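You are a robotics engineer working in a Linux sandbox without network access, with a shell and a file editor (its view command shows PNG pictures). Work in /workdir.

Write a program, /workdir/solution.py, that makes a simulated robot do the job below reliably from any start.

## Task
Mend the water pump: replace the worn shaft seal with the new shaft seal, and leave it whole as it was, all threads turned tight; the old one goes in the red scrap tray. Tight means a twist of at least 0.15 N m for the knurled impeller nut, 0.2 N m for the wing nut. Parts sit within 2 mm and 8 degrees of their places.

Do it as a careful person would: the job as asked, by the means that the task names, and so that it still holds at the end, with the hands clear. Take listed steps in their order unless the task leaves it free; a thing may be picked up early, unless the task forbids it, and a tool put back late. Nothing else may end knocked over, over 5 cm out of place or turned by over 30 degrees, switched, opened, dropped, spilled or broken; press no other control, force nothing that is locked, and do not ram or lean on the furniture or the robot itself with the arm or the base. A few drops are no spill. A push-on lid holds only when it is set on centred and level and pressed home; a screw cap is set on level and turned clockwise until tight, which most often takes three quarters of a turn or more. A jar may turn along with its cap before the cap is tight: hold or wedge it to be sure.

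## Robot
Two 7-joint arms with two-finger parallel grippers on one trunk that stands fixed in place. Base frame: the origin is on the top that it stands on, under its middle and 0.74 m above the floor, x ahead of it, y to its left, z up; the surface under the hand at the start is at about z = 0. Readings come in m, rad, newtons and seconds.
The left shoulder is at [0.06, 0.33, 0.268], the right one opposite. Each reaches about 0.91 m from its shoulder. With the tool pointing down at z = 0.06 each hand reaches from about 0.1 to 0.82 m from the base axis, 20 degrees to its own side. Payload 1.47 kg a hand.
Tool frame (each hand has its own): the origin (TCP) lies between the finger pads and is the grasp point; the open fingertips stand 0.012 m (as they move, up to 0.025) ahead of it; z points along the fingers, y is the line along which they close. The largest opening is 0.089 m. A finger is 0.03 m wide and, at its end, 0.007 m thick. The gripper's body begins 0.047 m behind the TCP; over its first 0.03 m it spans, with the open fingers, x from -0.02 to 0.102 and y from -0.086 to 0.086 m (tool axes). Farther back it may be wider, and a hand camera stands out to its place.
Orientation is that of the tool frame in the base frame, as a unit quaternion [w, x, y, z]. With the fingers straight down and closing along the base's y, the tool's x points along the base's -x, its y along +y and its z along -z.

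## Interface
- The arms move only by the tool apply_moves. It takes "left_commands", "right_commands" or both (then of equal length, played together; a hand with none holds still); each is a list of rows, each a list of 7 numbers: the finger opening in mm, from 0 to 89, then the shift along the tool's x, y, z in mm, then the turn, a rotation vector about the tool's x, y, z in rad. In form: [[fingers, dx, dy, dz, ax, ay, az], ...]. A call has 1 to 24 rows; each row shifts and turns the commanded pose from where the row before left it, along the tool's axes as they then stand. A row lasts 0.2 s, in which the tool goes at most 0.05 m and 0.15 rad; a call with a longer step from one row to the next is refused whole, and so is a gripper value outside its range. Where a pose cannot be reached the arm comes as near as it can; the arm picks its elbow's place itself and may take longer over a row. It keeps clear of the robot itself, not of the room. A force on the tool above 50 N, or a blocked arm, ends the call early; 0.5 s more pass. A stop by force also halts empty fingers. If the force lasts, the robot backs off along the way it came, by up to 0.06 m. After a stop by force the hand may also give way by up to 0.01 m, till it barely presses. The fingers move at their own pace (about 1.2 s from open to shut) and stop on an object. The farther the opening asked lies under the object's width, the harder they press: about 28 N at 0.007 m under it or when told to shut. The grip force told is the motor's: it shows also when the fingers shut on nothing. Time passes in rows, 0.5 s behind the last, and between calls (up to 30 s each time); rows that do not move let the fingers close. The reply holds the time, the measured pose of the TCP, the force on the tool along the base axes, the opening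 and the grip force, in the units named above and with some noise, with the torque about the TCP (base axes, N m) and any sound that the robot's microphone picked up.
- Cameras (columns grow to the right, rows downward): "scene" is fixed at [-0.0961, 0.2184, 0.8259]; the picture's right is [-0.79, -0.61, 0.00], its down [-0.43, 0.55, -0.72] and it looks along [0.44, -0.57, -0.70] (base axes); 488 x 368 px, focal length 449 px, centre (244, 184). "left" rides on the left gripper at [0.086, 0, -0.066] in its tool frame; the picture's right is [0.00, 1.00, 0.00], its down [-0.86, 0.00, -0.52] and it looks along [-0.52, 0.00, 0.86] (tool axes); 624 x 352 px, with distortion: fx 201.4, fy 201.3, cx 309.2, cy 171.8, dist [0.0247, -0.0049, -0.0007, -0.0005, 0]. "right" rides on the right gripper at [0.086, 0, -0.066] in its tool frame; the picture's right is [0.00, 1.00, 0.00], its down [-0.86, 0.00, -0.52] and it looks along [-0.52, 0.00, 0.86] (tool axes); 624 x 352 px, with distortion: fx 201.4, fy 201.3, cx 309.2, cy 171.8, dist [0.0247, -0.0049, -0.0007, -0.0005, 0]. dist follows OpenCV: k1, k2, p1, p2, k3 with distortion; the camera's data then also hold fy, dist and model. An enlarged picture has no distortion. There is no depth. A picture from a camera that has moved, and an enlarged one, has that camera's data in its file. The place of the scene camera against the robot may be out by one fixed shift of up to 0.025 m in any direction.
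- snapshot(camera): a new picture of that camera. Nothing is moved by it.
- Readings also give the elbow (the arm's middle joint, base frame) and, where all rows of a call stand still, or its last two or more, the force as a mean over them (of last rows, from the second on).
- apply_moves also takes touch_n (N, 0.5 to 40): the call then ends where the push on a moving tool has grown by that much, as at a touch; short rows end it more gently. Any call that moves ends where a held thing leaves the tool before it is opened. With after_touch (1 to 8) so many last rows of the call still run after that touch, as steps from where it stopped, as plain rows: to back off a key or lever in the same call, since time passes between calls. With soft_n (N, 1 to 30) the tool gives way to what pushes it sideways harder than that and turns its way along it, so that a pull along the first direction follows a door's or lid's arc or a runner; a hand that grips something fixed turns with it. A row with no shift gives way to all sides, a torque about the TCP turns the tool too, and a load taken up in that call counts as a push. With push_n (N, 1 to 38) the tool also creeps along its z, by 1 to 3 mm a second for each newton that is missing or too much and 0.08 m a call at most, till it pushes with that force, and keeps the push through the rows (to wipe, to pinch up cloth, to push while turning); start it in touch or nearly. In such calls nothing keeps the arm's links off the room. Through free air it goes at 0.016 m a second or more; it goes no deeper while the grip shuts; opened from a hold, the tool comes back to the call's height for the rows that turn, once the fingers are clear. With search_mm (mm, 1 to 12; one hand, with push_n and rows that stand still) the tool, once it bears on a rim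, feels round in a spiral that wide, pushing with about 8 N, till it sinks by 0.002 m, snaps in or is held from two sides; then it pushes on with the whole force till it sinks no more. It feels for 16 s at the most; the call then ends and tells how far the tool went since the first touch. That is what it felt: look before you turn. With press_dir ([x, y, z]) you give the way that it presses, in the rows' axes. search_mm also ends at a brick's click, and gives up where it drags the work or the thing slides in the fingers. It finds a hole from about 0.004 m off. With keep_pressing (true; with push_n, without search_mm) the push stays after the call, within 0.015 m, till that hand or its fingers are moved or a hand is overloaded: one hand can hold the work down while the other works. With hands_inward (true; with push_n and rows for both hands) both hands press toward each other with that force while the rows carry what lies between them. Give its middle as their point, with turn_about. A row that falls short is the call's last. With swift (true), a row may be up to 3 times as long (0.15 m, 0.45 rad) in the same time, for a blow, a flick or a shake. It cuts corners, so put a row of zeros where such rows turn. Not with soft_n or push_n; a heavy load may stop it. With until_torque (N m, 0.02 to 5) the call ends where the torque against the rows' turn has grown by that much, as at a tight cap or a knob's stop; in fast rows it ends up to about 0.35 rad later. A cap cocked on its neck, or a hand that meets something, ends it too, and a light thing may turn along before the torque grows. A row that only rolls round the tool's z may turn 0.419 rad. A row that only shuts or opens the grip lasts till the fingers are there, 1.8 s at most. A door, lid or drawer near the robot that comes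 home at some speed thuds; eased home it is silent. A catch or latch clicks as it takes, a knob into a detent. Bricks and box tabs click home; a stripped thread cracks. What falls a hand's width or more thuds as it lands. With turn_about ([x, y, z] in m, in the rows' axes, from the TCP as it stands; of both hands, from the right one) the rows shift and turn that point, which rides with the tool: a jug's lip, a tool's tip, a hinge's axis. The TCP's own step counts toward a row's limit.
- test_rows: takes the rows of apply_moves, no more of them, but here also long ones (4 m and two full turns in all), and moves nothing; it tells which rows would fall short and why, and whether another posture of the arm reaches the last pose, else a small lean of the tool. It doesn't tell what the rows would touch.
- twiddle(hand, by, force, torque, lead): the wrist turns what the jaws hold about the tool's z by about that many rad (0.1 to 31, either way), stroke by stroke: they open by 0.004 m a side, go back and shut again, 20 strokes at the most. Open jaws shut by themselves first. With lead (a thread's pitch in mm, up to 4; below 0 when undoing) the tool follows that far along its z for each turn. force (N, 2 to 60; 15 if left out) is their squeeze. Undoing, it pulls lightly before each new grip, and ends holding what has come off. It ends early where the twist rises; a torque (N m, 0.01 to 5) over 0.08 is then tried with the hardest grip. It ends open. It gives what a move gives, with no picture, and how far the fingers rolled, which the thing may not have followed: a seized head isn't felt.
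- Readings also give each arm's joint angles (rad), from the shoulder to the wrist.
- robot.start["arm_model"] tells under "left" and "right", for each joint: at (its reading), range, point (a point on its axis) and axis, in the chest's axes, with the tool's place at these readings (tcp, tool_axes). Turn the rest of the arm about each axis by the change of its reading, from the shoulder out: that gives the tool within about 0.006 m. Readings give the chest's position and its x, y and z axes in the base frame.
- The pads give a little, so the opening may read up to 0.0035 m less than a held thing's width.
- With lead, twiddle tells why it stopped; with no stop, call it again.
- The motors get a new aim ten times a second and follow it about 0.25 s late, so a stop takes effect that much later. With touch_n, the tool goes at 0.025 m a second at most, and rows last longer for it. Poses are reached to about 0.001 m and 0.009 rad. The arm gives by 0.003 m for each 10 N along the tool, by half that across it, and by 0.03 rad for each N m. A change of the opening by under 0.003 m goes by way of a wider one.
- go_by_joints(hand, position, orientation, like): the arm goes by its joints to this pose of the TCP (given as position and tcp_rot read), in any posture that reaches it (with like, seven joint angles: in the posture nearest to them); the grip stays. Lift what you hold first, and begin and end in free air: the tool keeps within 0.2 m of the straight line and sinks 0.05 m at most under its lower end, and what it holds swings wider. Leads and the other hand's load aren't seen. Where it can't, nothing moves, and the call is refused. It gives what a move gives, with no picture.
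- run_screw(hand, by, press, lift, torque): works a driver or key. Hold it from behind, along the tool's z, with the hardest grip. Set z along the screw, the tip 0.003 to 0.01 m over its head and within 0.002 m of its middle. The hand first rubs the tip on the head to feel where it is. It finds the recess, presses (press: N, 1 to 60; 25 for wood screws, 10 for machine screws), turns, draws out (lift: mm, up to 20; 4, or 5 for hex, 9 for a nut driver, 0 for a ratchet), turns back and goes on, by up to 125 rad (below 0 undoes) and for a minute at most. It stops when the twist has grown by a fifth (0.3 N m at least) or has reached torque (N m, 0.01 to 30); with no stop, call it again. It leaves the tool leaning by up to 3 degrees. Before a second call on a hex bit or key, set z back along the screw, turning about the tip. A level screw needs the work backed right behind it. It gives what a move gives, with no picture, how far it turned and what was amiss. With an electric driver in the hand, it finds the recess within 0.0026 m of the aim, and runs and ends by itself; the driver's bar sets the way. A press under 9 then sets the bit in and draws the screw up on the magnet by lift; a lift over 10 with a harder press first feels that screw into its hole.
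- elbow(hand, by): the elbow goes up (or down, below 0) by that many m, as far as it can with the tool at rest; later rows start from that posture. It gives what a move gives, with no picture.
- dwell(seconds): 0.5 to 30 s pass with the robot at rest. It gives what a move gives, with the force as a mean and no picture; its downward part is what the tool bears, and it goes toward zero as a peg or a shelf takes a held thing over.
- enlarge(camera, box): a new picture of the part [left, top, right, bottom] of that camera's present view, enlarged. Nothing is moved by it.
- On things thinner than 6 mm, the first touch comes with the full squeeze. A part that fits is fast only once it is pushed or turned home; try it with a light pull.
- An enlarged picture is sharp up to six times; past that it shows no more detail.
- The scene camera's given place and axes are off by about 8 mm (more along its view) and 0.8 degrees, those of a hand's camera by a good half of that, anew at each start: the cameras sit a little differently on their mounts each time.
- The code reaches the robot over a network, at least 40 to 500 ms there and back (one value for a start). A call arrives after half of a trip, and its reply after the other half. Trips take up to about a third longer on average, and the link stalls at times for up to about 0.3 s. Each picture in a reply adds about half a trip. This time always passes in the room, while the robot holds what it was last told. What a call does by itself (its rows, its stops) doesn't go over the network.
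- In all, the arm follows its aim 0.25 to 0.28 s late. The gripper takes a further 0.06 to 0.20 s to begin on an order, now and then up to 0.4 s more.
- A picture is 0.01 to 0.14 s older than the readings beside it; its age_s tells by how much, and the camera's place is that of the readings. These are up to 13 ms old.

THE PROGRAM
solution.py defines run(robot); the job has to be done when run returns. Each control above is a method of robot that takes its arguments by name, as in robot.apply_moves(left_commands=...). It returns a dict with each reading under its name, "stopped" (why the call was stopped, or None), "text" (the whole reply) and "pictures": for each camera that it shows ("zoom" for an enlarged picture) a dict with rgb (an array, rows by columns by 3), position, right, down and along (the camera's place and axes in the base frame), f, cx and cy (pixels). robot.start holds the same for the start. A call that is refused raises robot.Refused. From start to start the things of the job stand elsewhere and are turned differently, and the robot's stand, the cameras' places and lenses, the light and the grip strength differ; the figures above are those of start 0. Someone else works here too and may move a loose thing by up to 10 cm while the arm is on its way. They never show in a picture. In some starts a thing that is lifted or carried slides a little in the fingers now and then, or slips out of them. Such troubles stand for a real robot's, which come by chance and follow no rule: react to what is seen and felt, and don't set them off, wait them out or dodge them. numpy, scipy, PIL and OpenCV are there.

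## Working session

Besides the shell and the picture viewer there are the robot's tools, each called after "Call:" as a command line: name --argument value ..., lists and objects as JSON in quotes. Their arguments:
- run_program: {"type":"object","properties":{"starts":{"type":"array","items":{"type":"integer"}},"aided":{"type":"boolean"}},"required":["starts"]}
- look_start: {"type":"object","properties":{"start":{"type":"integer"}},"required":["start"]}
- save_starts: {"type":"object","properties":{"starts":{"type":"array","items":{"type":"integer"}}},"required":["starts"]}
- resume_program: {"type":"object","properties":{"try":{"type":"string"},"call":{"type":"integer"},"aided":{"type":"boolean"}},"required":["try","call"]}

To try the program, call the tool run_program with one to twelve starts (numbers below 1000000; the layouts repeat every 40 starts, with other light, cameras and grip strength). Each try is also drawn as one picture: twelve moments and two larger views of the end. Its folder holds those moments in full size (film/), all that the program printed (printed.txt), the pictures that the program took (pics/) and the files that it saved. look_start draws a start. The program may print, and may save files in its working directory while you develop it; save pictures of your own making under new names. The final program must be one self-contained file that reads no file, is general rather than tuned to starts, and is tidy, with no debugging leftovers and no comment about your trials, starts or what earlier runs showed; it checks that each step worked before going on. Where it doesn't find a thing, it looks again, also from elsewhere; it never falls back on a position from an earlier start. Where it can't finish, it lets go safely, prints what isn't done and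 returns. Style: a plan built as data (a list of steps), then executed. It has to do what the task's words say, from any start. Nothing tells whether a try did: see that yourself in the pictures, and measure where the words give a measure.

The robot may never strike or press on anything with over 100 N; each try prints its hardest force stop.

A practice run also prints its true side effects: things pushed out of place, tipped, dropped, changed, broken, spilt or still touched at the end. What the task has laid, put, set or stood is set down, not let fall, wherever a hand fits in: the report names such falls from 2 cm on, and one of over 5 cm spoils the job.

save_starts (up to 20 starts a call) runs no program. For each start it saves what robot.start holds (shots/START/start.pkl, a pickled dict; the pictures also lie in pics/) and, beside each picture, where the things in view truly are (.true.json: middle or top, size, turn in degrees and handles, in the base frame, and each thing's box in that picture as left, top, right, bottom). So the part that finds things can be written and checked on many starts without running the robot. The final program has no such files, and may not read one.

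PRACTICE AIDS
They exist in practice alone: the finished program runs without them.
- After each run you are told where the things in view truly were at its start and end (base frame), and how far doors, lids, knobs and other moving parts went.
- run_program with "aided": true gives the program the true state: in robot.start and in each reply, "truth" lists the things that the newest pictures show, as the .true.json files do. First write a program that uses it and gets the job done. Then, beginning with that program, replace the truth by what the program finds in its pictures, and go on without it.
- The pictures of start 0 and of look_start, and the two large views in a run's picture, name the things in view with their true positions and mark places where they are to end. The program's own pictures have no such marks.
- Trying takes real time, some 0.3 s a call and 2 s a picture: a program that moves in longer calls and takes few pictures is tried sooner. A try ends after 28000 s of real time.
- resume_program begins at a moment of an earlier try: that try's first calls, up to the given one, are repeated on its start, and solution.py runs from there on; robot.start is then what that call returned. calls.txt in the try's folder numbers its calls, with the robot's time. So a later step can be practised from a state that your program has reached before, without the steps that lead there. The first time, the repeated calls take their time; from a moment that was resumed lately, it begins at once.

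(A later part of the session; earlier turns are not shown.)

View /tmp/scene0.png

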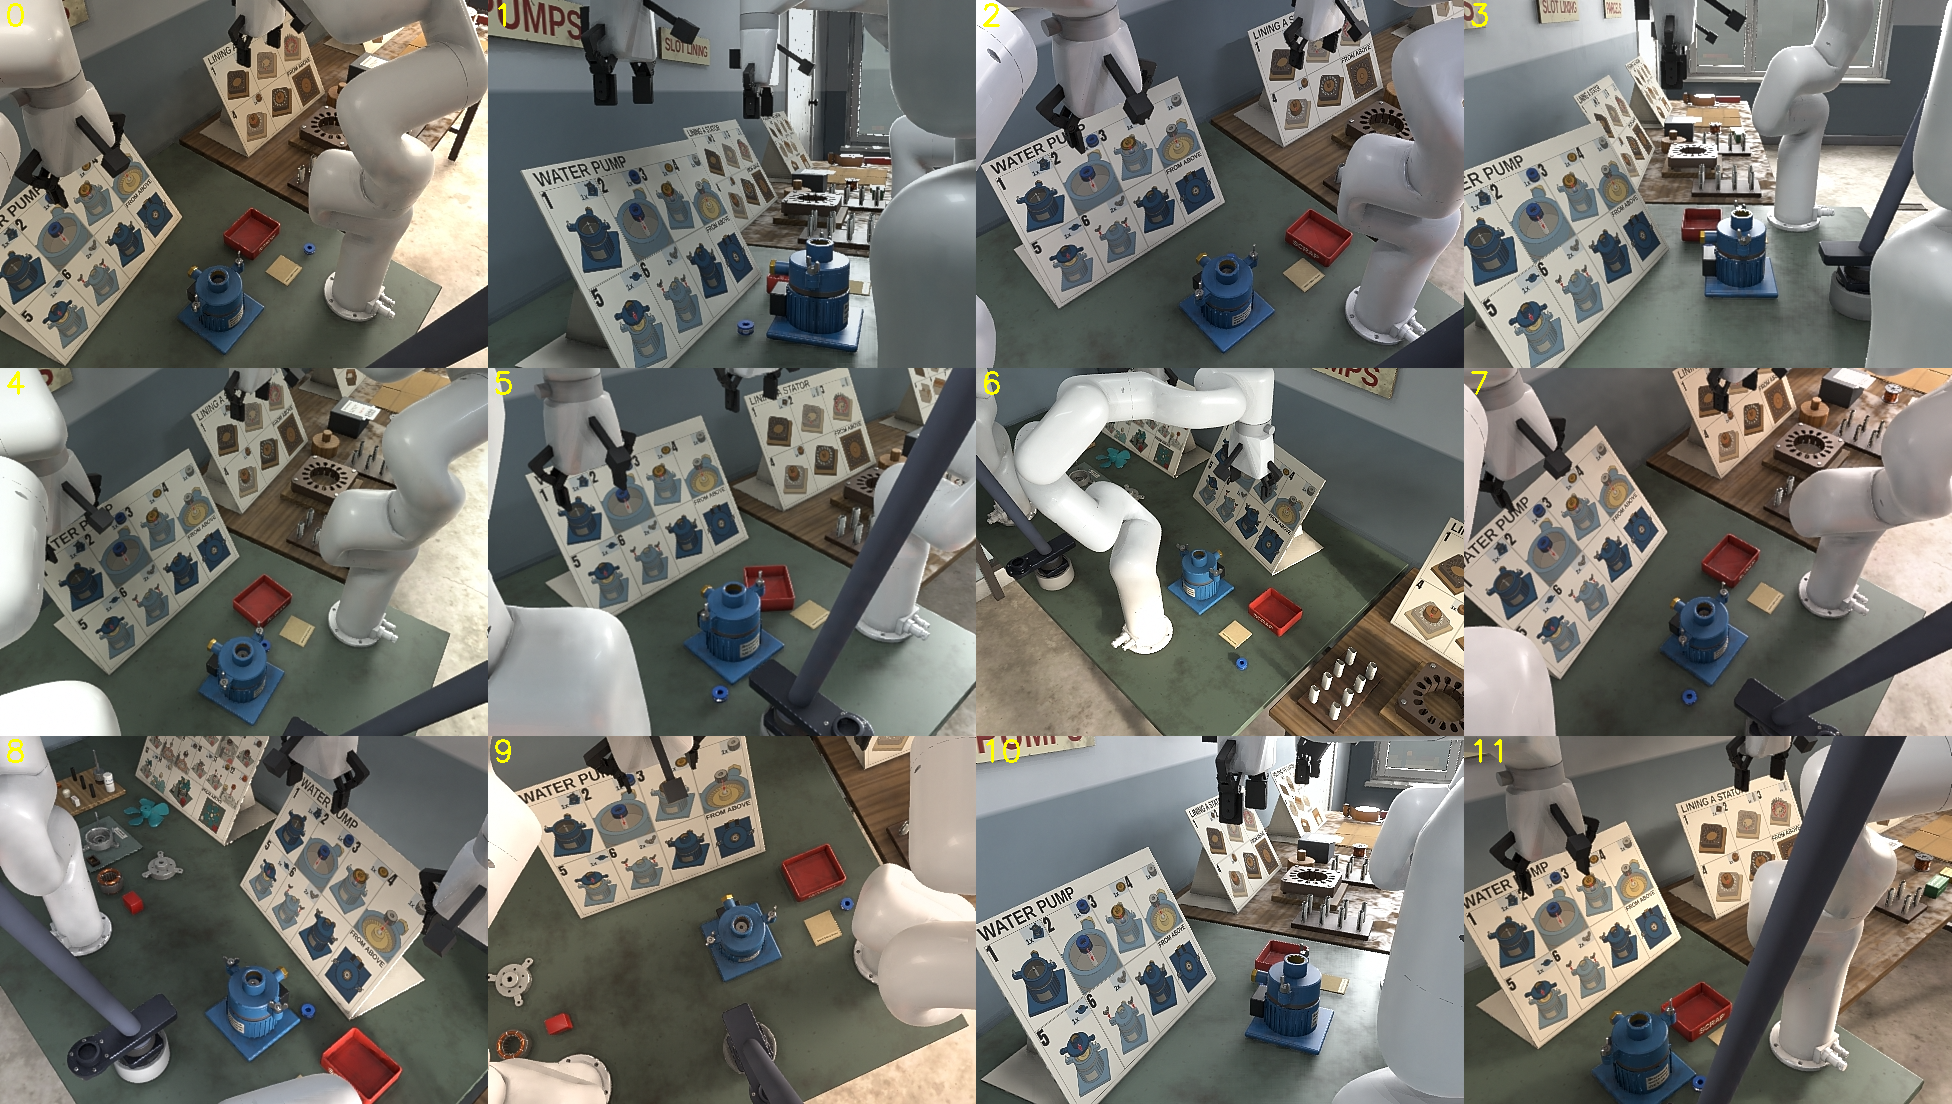

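View /tmp/scene1.png

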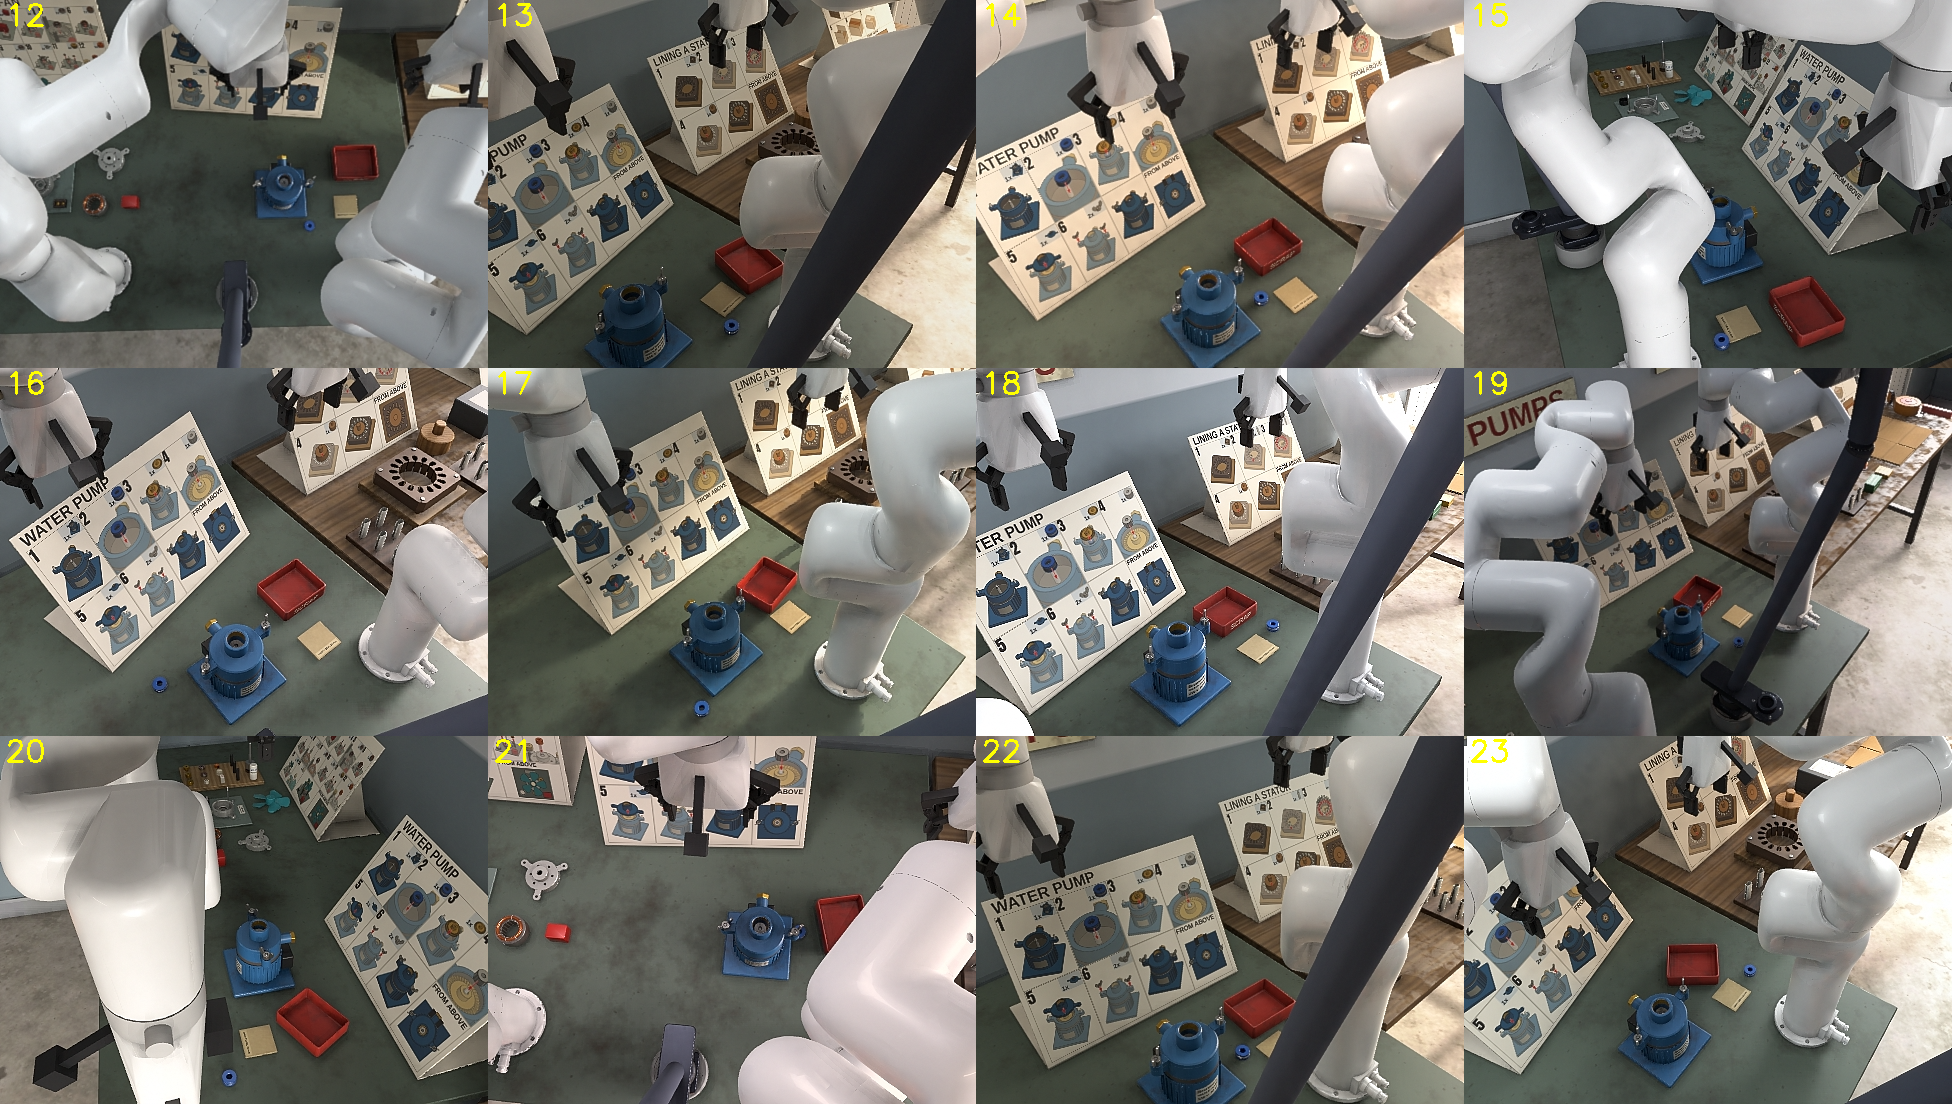

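View /tmp/scene2.png

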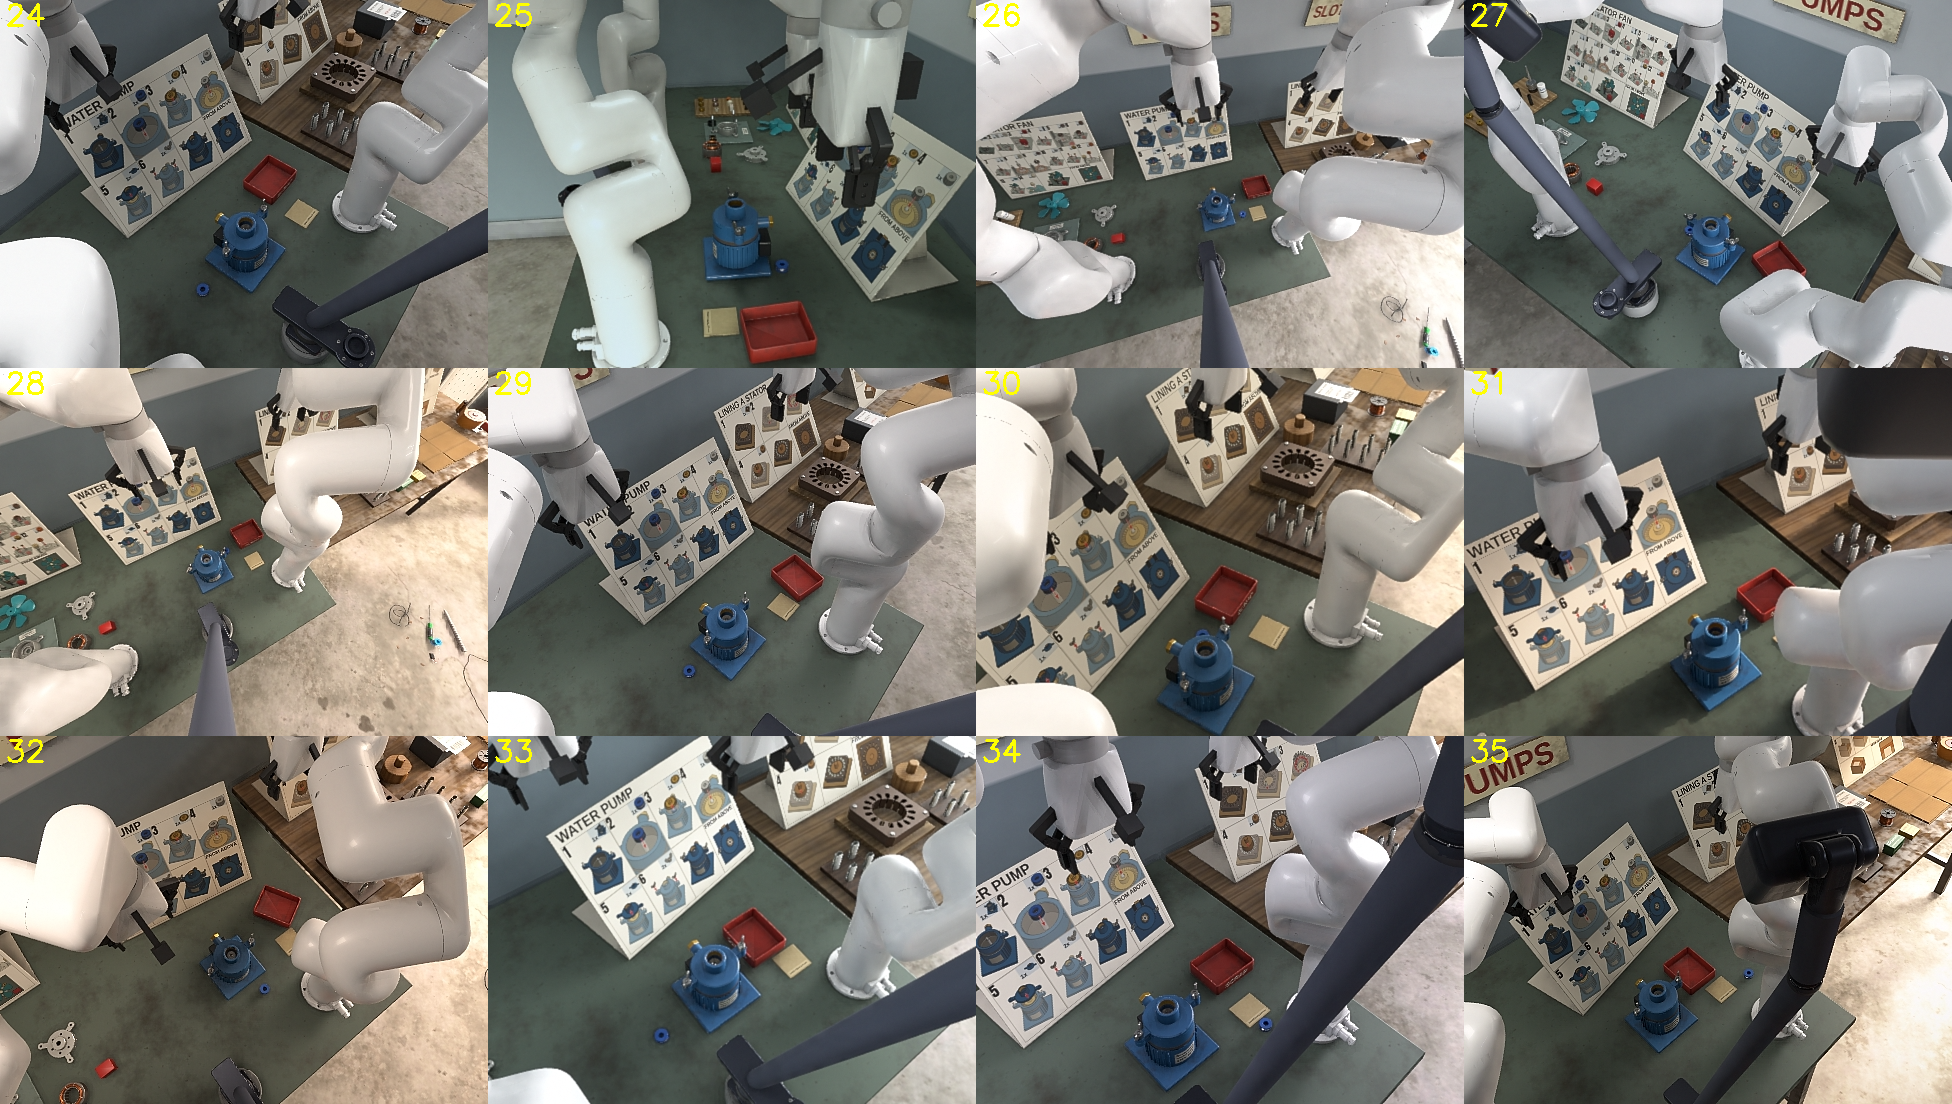

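```bash
cd /workdir; cat > solution.py <<'E'
import numpy as np, os, sys
from scipy.spatial.transform import Rotation as Rot

def rot_of(r, h):
    w,x,y,z = r[h+'_tcp_rot']
    return Rot.from_quat([x,y,z,w])

def down(yaw):
    return Rot.from_euler('z', yaw, degrees=True)*Rot.from_quat([0,1,0,0])

def move(robot, r, h, p, R, gap=89):
    p0=np.array(r[h+'_position']); R0=rot_of(r,h)
    dv=(R0.inv()*R).as_rotvec()
    n=int(max(np.ceil(np.linalg.norm(np.array(p)-p0)/0.04),np.ceil(np.linalg.norm(dv)/0.14),1))
    rows=[];Rc=R0
    for i in range(n):
        rows.append([gap,*(Rc.inv().apply((np.array(p)-p0)/n)*1000),*(dv/n)])
        Rc=Rc*Rot.from_rotvec(dv/n)
    for i in range(0,n,24):
        r=robot.apply_moves(**{h+'_commands':rows[i:i+24]})
    print(r['text']); print(list(r['pictures']))
    return r

def run(robot):
    print(os.getcwd(), os.listdir('.'), sys.version, __file__)
    print([a for a in dir(robot) if not a.startswith('_')])
    r=robot.start
    print(r.get('truth'))
    for b in ([30,130,170,260],[130,130,270,260],[60,240,200,368],[160,220,300,350],[260,220,400,360]):
        z=robot.enlarge(camera='scene', box=b)
    print(z['text'], {k:(v if k!='rgb' else v.shape) for k,v in z['pictures']['zoom'].items()})
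    r=move(robot,r,'left',[0.36,0.2,0.36],down(0))
    r=move(robot,r,'right',[0.25,-0.07,0.25],down(0))
    z=robot.enlarge(camera='right', box=[210,40,410,200])
    print(z['text'], {k:(v if k!='rgb' else v.shape) for k,v in z['pictures']['zoom'].items()})
    r=move(robot,r,'right',[0.203,-0.07,0.18],down(0))
    z=robot.enlarge(camera='right', box=[160,60,460,300])
    z=robot.enlarge(camera='right', box=[380,100,480,200])
E
```

```text
(no output)
```

Call:
run_program --starts '[1]' --aided true

```text
start 1: the program ran to its end; ended at 9 s after 11 calls; force stops 0; side effects: none; picture: runs/004_start1/film.png
truly, at the start (base frame, m): new shaft seal middle [0.303, -0.021, 0.006], turned -75.0 degrees; pump cover middle [0.203, -0.07, 0.116], turned -90.0 degrees; wing nut middle [0.203, -0.008, 0.12], turned -90.0 degrees; wing nut middle [0.203, -0.132, 0.12], turned -90.0 degrees; red scrap tray top [0.253, -0.206, 0.004], turned -2.0 degrees; leaflet middle [0.449, -0.033, 0.133], turned -95.0 degrees; scrap tray middle [0.253, -0.206, 0.016], turned -2.0 degrees; creased slot liner middle [0.287, -0.492, 0.039], turned -90.0 degrees; creased slot liner middle [0.241, -0.492, 0.039], turned -90.0 degrees; seal card middle [0.163, -0.24, 0.002], turned -90.0 degrees; creased slot liner middle [0.195, -0.492, 0.039], turned -90.0 degrees; water pump body middle [0.208, -0.07, 0.06], turned -90.0 degrees; creased slot liner middle [0.287, -0.548, 0.039], turned -90.0 degrees; creased slot liner middle [0.241, -0.548, 0.039], turned -90.0 degrees; creased slot liner middle [0.149, -0.492, 0.039], turned -90.0 degrees; liner rack middle [0.218, -0.52, 0.015], turned -90.0 degrees
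truly, at the end (base frame, m): new shaft seal middle [0.303, -0.021, 0.006], turned -75.0 degrees; pump cover middle [0.203, -0.07, 0.116], turned -90.0 degrees; knurled impeller nut middle [0.203, -0.07, 0.11], turned -90.0 degrees; wing nut middle [0.203, -0.008, 0.12], turned -90.0 degrees; wing nut middle [0.203, -0.132, 0.12], turned -90.0 degrees; red scrap tray top [0.253, -0.206, 0.004], turned -2.0 degrees; water pump body middle [0.208, -0.07, 0.06], turned -90.0 degrees; scrap tray middle [0.253, -0.206, 0.016], turned -2.0 degrees; seal card middle [0.163, -0.24, 0.002], turned -90.0 degrees; leaflet middle [0.449, -0.033, 0.133], turned -95.0 degrees; three-eared end shield middle [0.297, 0.385, 0.014], turned -90.0 degrees; fuse cover middle [0.188, 0.325, 0.015], turned -90.0 degrees; creased slot liner middle [0.195, -0.492, 0.039], turned -90.0 degrees
.01, 0.0]
left_finger_gap: 0.0891
left_grasp_force: 0.0
left_joint angles: [0.368, -0.499, 0.03, 2.133, 0.014, 1.508, -2.745]
left_elbow: [-0.0307, 0.363, 0.5476]
right_position: [0.3602, -0.2908, 0.3179]
right_tcp_rot: [0.001, 0.0, 1.0, -0.001]
right_force: [0.8, 0.3, 0.1]
right_torque: [-0.05, -0.01, -0.03]
right_finger_gap: 0.0886
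right_grasp_force: 0.1
right_joint angles: [1.222, -0.901, -0.693, 2.286, -0.527, 1.618, -2.426]
right_elbow: [0.0195, -0.5374, 0.4831]
left joints allow a turn about the tool's z of: [0.349, -6.283]
chest position: [0.0001, 0.0, 0.2679]
chest axes: [[1.0, 0.0, 0.0], [0.0, 1.0, 0.0], [0.0, 0.0, 1.0]]
[]
t: 6.7
left_position: [0.3617, 0.1988, 0.3594]
left_tcp_rot: [0.0, 0.0, 1.0, 0.0]
left_force: [-0.3, 0.0, 0.8]
left_torque: [0.02, 0.0, -0.03]
left_finger_gap: 0.0891
left_grasp_force: 0.0
left_joint angles: [0.368, -0.497, 0.03, 2.133, 0.014, 1.508, -2.745]
left_elbow: [-0.0282, 0.3626, 0.5519]
right_position: [0.2502, -0.0723, 0.2491]
right_tcp_rot: [0.002, 0.0, 1.0, -0.004]
right_force: [0.1, -0.2, 0.3]
right_torque: [-0.02, -0.02, 0.03]
right_finger_gap: 0.0886
right_grasp_force: 0.0
right_joint angles: [1.454, -0.586, -0.431, 2.461, -0.253, 1.239, -1.967]
right_elbow: [0.0701, -0.4514, 0.5373]
right joints allow a turn about the tool's z of: [6.109, -2.094]
chest position: [0.0001, 0.0, 0.2679]
chest axes: [[1.0, 0.0, 0.0], [0.0, 1.0, 0.0], [0.0, 0.0, 1.0]]
[]
2.21 times; it has an f, cx and cy of its own {'position': array([ 0.1629, -0.073 ,  0.3144]), 'right': array([-0.001 ,  1.    , -0.0012]), 'down': array([0.8559, 0.0014, 0.5171]), 'along': array([ 5.171e-01, -6.000e-04, -8.559e-01]), 'f': 444.7, 'cx': 310.0, 'cy': 287.8, 'age_s': 0.047, 'rgb': (350, 624, 3)}
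t: 8.5
left_position: [0.3618, 0.1978, 0.3596]
left_tcp_rot: [0.0, 0.0, 1.0, 0.0]
left_force: [0.7, 0.1, 0.4]
left_torque: [0.0, 0.01, 0.01]
left_finger_gap: 0.0891
left_grasp_force: 0.0
left_joint angles: [0.37, -0.496, 0.031, 2.131, 0.016, 1.506, -2.744]
left_elbow: [-0.0282, 0.3626, 0.5519]
right_position: [0.2032, -0.0667, 0.1802]
right_tcp_rot: [-0.002, 0.0, 1.0, 0.003]
right_force: [0.0, -0.6, 0.5]
right_torque: [-0.02, -0.02, -0.03]
right_finger_gap: 0.0886
right_grasp_force: 0.1
right_joint angles: [1.491, -0.592, -0.4, 2.679, -0.251, 1.028, -1.857]
right_elbow: [0.0697, -0.4558, 0.5376]
right joints allow a turn about the tool's z of: [6.109, -1.92]
chest position: [0.0001, 0.0, 0.2679]
chest axes: [[1.0, 0.0, 0.0], [0.0, 1.0, 0.0], [0.0, 0.0, 1.0]]
[]
```

```bash
cd /workdir; ls -R runs/004_start1; cat runs/004_start1/calls.txt; head -c 1500 runs/004_start1/printed.txt; echo; grep -n "times" runs/004_start1/printed.txt
```

```text
runs/004_start1:
calls.txt
film
film.png
pics
printed.txt
solution.py

runs/004_start1/film:
00_0s.png
01_0s.png
02_0s.png
03_7s.png
04_7s.png
05_7s.png
06_7s.png
07_7s.png
08_7s.png
09_9s.png
10_9s.png
11_9s.png

runs/004_start1/pics:
000_left.json
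000_left.png
000_right.json
000_right.png
000_scene.json
000_scene.png
001_zoom.json
001_zoom.png
002_zoom.json
002_zoom.png
003_zoom.json
003_zoom.png
004_zoom.json
004_zoom.png
005_zoom.json
005_zoom.png
009_zoom.json
009_zoom.png
011_zoom.json
011_zoom.png
012_zoom.json
012_zoom.png
1 0.4 s enlarge
2 0.8 s enlarge
3 1.1 s enlarge
4 1.5 s enlarge
5 1.9 s enlarge
6 4.6 s apply_moves
7 6.7 s apply_moves
8 7.0 s enlarge
9 8.5 s apply_moves
10 8.7 s enlarge
11 9.0 s enlarge
/workdir/runs/004_start1 ['.link', 'solution.py', 'printed.txt', 'pics'] 3.13.15 (main, Aug  5 2026, 12:25:43) [GCC 15.3.0] solution.py
['Refused', 'start']
[{'name': 'new shaft seal', 'centre': [0.303, -0.021, 0.006], 'size': [0.025, 0.025, 0.012], 'yaw': -75.0, 'tilt': 0, 'foot_top_z': [0.0, 0.012]}, {'name': 'pump cover', 'centre': [0.203, -0.07, 0.116], 'size': [0.143, 0.09, 0.04], 'yaw': -90.0, 'tilt': 0, 'foot_top_z': [0.096, 0.136]}, {'name': 'wing nut', 'centre': [0.203, -0.008, 0.12], 'size': [0.027, 0.024, 0.02], 'yaw': -90.0, 'tilt': 0, 'foot_top_z': [0.11, 0.13]}, {'name': 'wing nut', 'centre': [0.203, -0.132, 0.12], 'size': [0.027, 0.024, 0.02], 'yaw': -90.0, 'tilt': 0, 'foot_top_z': [0.11, 0.13]}, {'name': 'red scrap tray', 'top': [0.253, -0.206, 0.004], 'size': [0.1, 0.08], 'yaw': -2.0}, {'name': 'leaflet', 'centre': [0.449, -0.033, 0.133], 'size': [0.42, 0.193, 0.265], 'yaw': -95.0, 'tilt': 0, 'foot_top_z': [0.0, 0.265]}, {'name': 'scrap tray', 'centre': [0.253, -0.206, 0.016], 'size': [0.11, 0.09, 0.032], 'yaw': -2.0, 'tilt': 0, 'foot_top_z': [0.0, 0.032]}, {'name': 'creased slot liner', 'centre': [0.287, -0.492, 0.039], 'size': [0.02, 0.014, 0.05], 'yaw': -90.0, 'tilt': 0, 'foot_top_z': [0.014, 0.064]}, {'name': 'creased slot liner', 'centre': [0.241, -0.492, 0.039], 'size': [0.02, 0.014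, 0.05], 'yaw': -90.0, 'tilt': 0, 'foot_top_z': [0.014, 0.064]}, {'name': 'seal card', 'centre': [0.163, -0.24, 0.002], 'size': [0.06, 0.06, 0.003], 'yaw': -90.0, 'tilt': 0, 
4:2.63 times; it has an f, cx and cy of its own {'position': array([0.1059, 0.6267, 0.3445]), 'right': array([-0.948 , -0.3184,  0.    ]), 'down': array([-0.0589,  0.1753, -0.9827]), 'along': array([ 0.3129, -0.9316, -0.1849]), 'f': 1267.0, 'cx': 17.9, 'cy': -94.6, 'age_s': 0.087, 'rgb': (368, 488, 3)}
47:2.21 times; it has an f, cx and cy of its own {'position': array([ 0.1629, -0.073 ,  0.3144]), 'right': array([-0.001 ,  1.    , -0.0012]), 'down': array([0.8559, 0.0014, 0.5171]), 'along': array([ 5.171e-01, -6.000e-04, -8.559e-01]), 'f': 444.7, 'cx': 310.0, 'cy': 287.8, 'age_s': 0.047, 'rgb': (350, 624, 3)}
```

View /workdir/runs/004_start1/film.png

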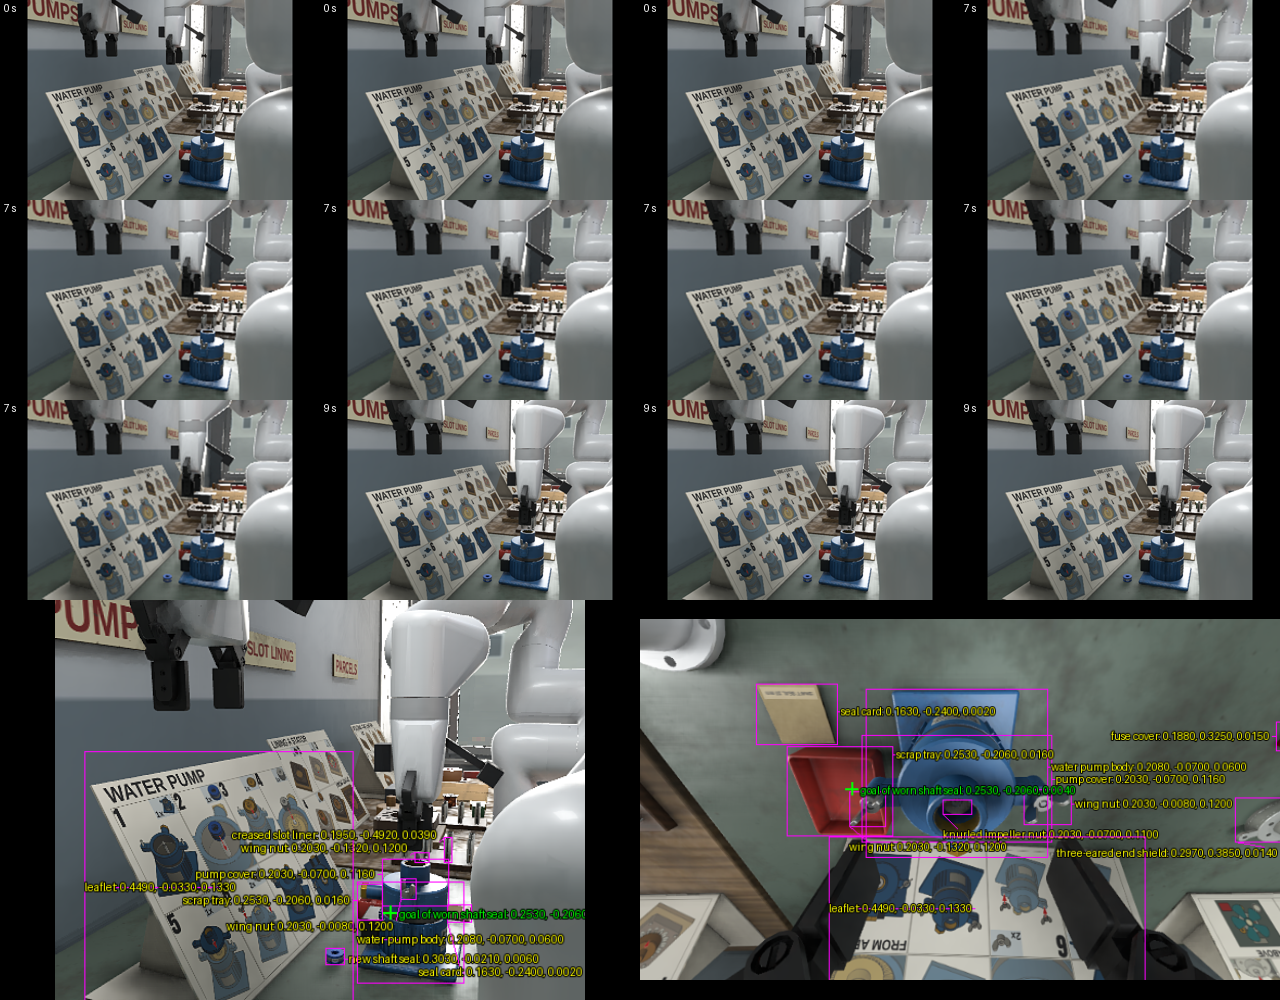

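```bash
cd /workdir; cat > mont.py <<'E'
import sys,cv2,numpy as np,os
def mont(files,out,cols=2,scale=1.0,label=True):
    ims=[cv2.imread(f) if isinstance(f,str) else f for f in files]
    h=max(i.shape[0] for i in ims);w=max(i.shape[1] for i in ims)
    t=[]
    for f,i in zip(files,ims):
        c=np.zeros((h,w,3),np.uint8);c[:i.shape[0],:i.shape[1]]=i
        c=cv2.resize(c,None,fx=scale,fy=scale,interpolation=cv2.INTER_CUBIC if scale>1 else cv2.INTER_AREA)
        if label and isinstance(f,str): cv2.putText(c,os.path.basename(f)[:-4],(3,14),0,.5,(0,255,255),1)
        t.append(c)
    while len(t)%cols:t.append(np.zeros_like(t[0]))
    cv2.imwrite(out,np.vstack([np.hstack(t[r:r+cols]) for r in range(0,len(t),cols)]))
if __name__=='__main__':
    mont(sys.argv[3:],'/tmp/m.png',int(sys.argv[1]),float(sys.argv[2]))
E
python3 mont.py 3 1 runs/004_start1/pics/*zoom.png
```

```text
(no output)
```

View /tmp/m.png

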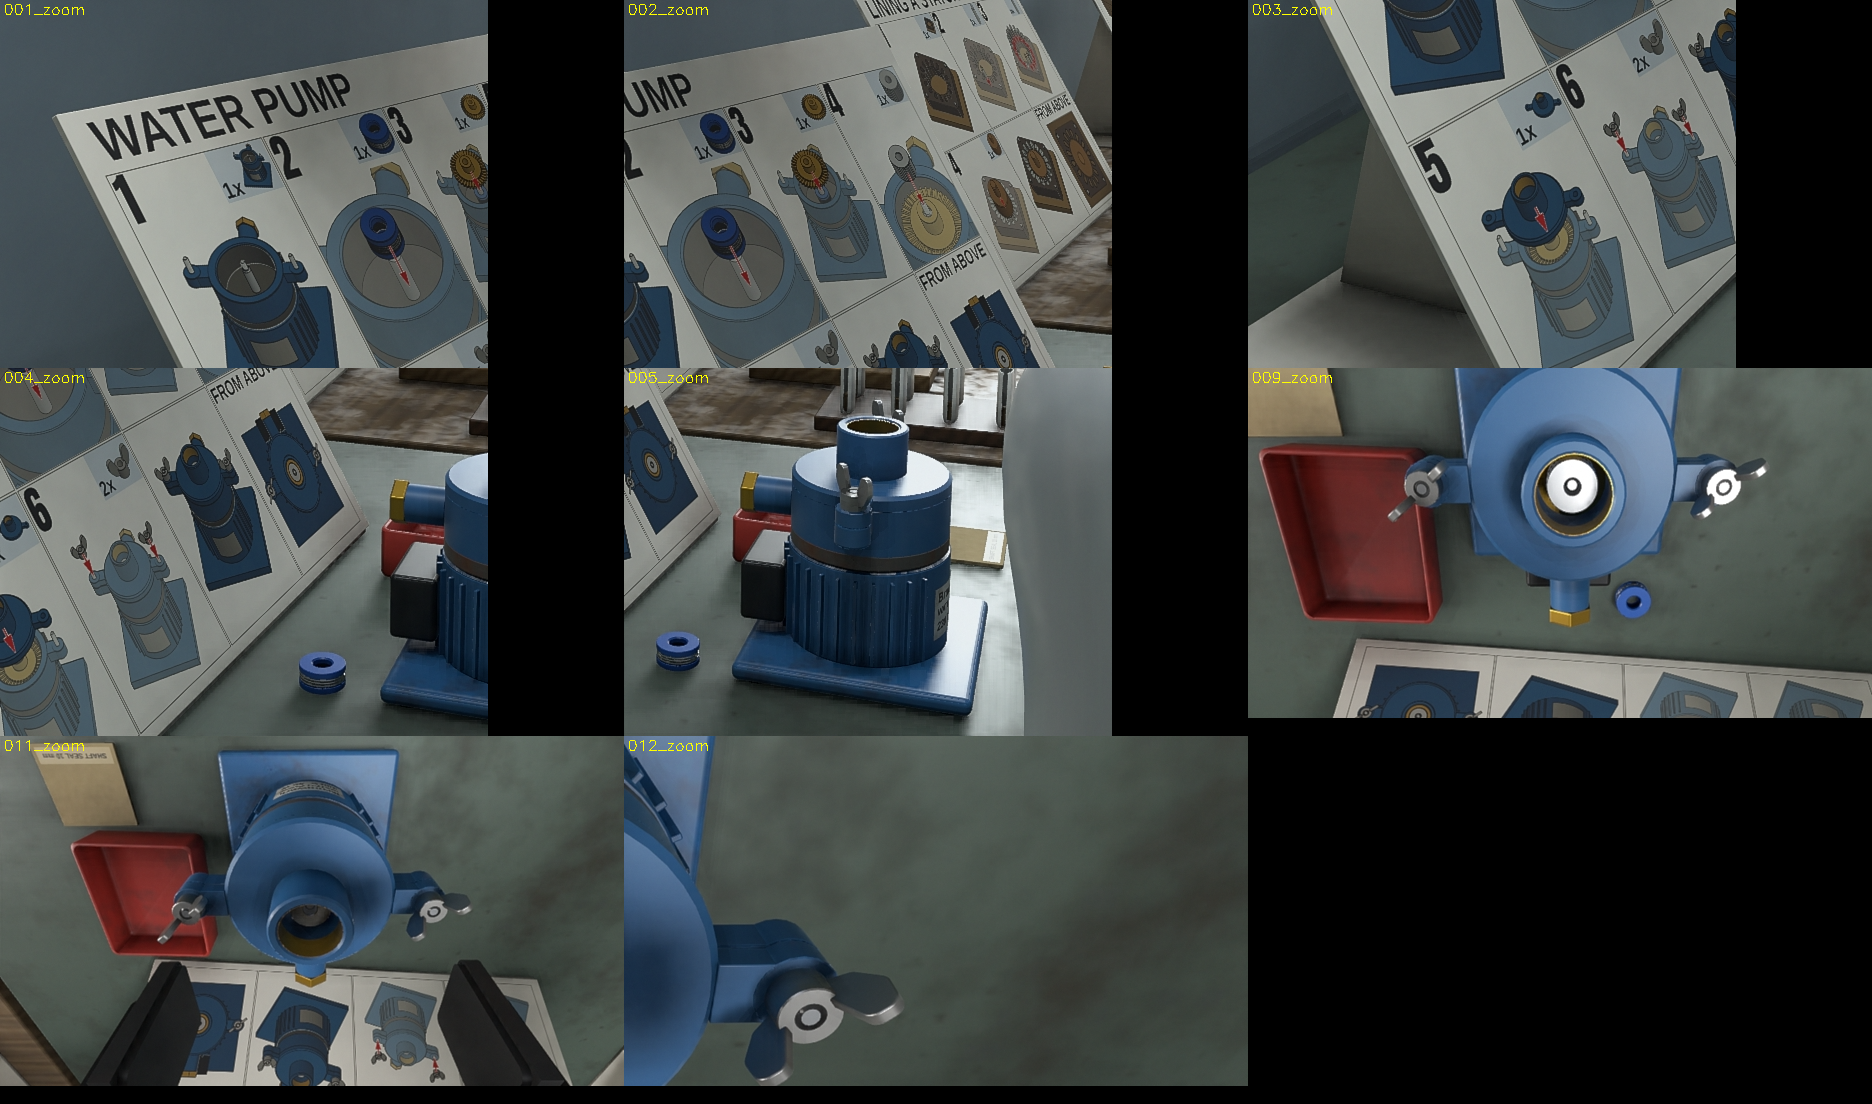

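```bash
cd /workdir; mkdir -p dev
cat > dev/lib0.py <<'E'
import numpy as np, cv2, pickle
from scipy.spatial.transform import Rotation as Rot

def down(yaw, tilt=0):
    return Rot.from_euler('z', yaw, degrees=True)*Rot.from_quat([0,1,0,0])*Rot.from_euler('y',tilt,degrees=True)

def tip(gap):
    return 0.012+np.sqrt(0.055**2-(0.035465-(0.089-gap)/2)**2)-0.042039

def extra(r):
    skip=('t:','left_','right_','chest')
    return ' | '.join(l for l in r['text'].split('\n') if not l.startswith(skip))

class Arm:
    def __init__(s, robot, h):
        s.robot=robot; s.h=h; s.r=robot.start; s.gap=89; s.shots=[]
    def pose(s):
        w,x,y,z=s.r[s.h+'_tcp_rot']
        return np.array(s.r[s.h+'_position']), Rot.from_quat([x,y,z,w])
    def yaw(s):
        x=s.pose()[1].as_matrix()[:,0]
        return np.degrees(np.arctan2(-x[1],-x[0]))
    def log(s, tag=''):
        r=s.r;h=s.h
        z=s.pose()[1].as_matrix()[:,2]
        print(f"{tag:10s} t{r['t']:.1f} p{np.round(np.array(r[h+'_position'])*1000,1)} yaw{s.yaw():.1f} lean{np.round(np.degrees(z[:2]),1)} F{r[h+'_force']} T{r[h+'_torque']} gap{r[h+'_finger_gap']*1000:.1f} g{r[h+'_grasp_force']} {extra(r)}")
    def rows(s, rows, **k):
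        for i in range(0,len(rows),24):
            s.r=s.robot.apply_moves(**{s.h+'_commands':[list(map(float,x)) for x in rows[i:i+24]]},**k)
            if s.r['stopped']: break
        return s.r
    def still(s,n=2,gap=None,**k):
        if gap is not None: s.gap=gap
        return s.rows([[s.gap,0,0,0,0,0,0]]*n,**k)
    def move(s,p,R=None,gap=None,step=0.04,rstep=0.14,rest=2,**k):
        if gap is not None: s.gap=gap
        p0,R0=s.pose()
        if R is None: R=R0
        dv=(R0.inv()*R).as_rotvec(); d=np.array(p)-p0
        n=int(max(np.ceil(np.linalg.norm(d)/step),np.ceil(np.linalg.norm(dv)/rstep),1))
        rows=[];Rc=R0
        for i in range(n):
            rows.append([s.gap,*(Rc.inv().apply(d/n)*1000),*(dv/n)])
            Rc=Rc*Rot.from_rotvec(dv/n)
        return s.rows(rows+[[s.gap,0,0,0,0,0,0]]*rest,**k)
    def go(s,p,R=None,gap=None,n=2,**k):
        if R is None: R=s.pose()[1]
        s.move(p,R,gap,**k)
        for i in range(n):
            q,Q=s.pose()
            if s.r['stopped'] or (np.linalg.norm(q-p)<0.0003 and (Q.inv()*R).magnitude()<0.003): break
            s.move(p,R)
    def shift(s,d,R=None,step=0.04,rest=2,**k):
        p0,R0=s.pose()
        return s.move(p0+d,R,step=step,rest=rest,**k)
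    def roll(s,ang,dz=0,step=0.14,rest=2,**k):
        n=int(np.ceil(abs(ang)/step))
        return s.rows([[s.gap,0,0,dz/n,0,0,ang/n]]*n+[[s.gap,0,0,0,0,0,0]]*rest,**k)
    def project(s,P):
        p,R=s.pose()
        q=R.inv().apply(np.array(P)-p)-[0.086,0,-0.066]
        x,y,z=q[1],q@[-0.856,0,-0.517],q@[-0.517,0,0.856]
        c=s.robot.start['pictures'].get(s.h) or dict(f=201.4,cx=309.2,cy=171.8)
        return c['cx']+c['f']*x/z,c['cy']+c['f']*y/z,z
    def zoom(s,P,half,tag=''):
        u,v,z=s.project(P); h=max(201*half/z,29); w=h*624/352
        u=np.clip(u,w,624-w); v=np.clip(v,h,352-h)
        r=s.robot.enlarge(camera=s.h,box=[int(u-w),int(v-h),int(u+w),int(v+h)])
        return s.keep(r['pictures']['zoom'],tag,r)
    def snap(s,tag=''):
        r=s.robot.snapshot(camera=s.h)
        return s.keep(r['pictures'][s.h],tag,r)
    def keep(s,pic,tag,r):
        s.shots.append(dict(pic=pic,tag=tag,pose=(s.r[s.h+'_position'],s.r[s.h+'_tcp_rot']),truth=r.get('truth')))
        cv2.imwrite(f'{s.h[0]}{len(s.shots):02d}_{tag}.png',pic['rgb'][...,::-1])
        pickle.dump(s.shots,open(s.h+'_shots.pkl','wb'))
        return pic

def szoom(robot,P,half,tag):
    c=pickle.load(open('/workdir/shots/%d/start.pkl'%START,'rb'))['pictures']['scene']
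    q=np.array(P)-c['position'];z=q@c['along'];u=c['cx']+c['f']*(q@c['right'])/z;v=c['cy']+c['f']*(q@c['down'])/z
    h=max(c['f']*half/z,31);w=h*488/368
    u=np.clip(u,w,488-w); v=np.clip(v,h,368-h)
    r=robot.enlarge(camera='scene',box=[int(u-w),int(v-h),int(u+w),int(v+h)])
    cv2.imwrite(f's_{tag}.png',r['pictures']['zoom']['rgb'][...,::-1])
    return r
E
cat > dev/e1.py <<'E'
START=1
def run(robot):
    L=Arm(robot,'left'); A=Arm(robot,'right')
    L.move([0.36,0.25,0.36],down(0))
    A.r=L.r
    P=np.array([0.203,-0.07,0])
    for i,(p,yaw) in enumerate([(P+[0.086,0,0.30],0),(P+[0.07,0,0.2],0),(P+[0,0.07,0.2],90),(P+[0,-0.07,0.2],-90),(P+[0,0,0.19],-45),(P+[0,0,0.19],45)]):
        A.move(p,down(yaw)); A.log('move')
        for k in range(3):
            A.move(p,down(yaw)); A.log(' corr')
        A.zoom(P+[0,0,0.12],0.06,'cal')
    for s in (1,-1):
        N=P+[0,0.062*s,0.12]
        A.go(N+[0.086,0,0.06],down(0)); A.log('nut')
        A.zoom(N,0.02,'nut')
    print(A.r.keys())
    szoom(robot,P+[0,0.062,0.12],0.03,'nut')
E
cat dev/lib0.py dev/e1.py > solution.py
```

```text
(no output)
```

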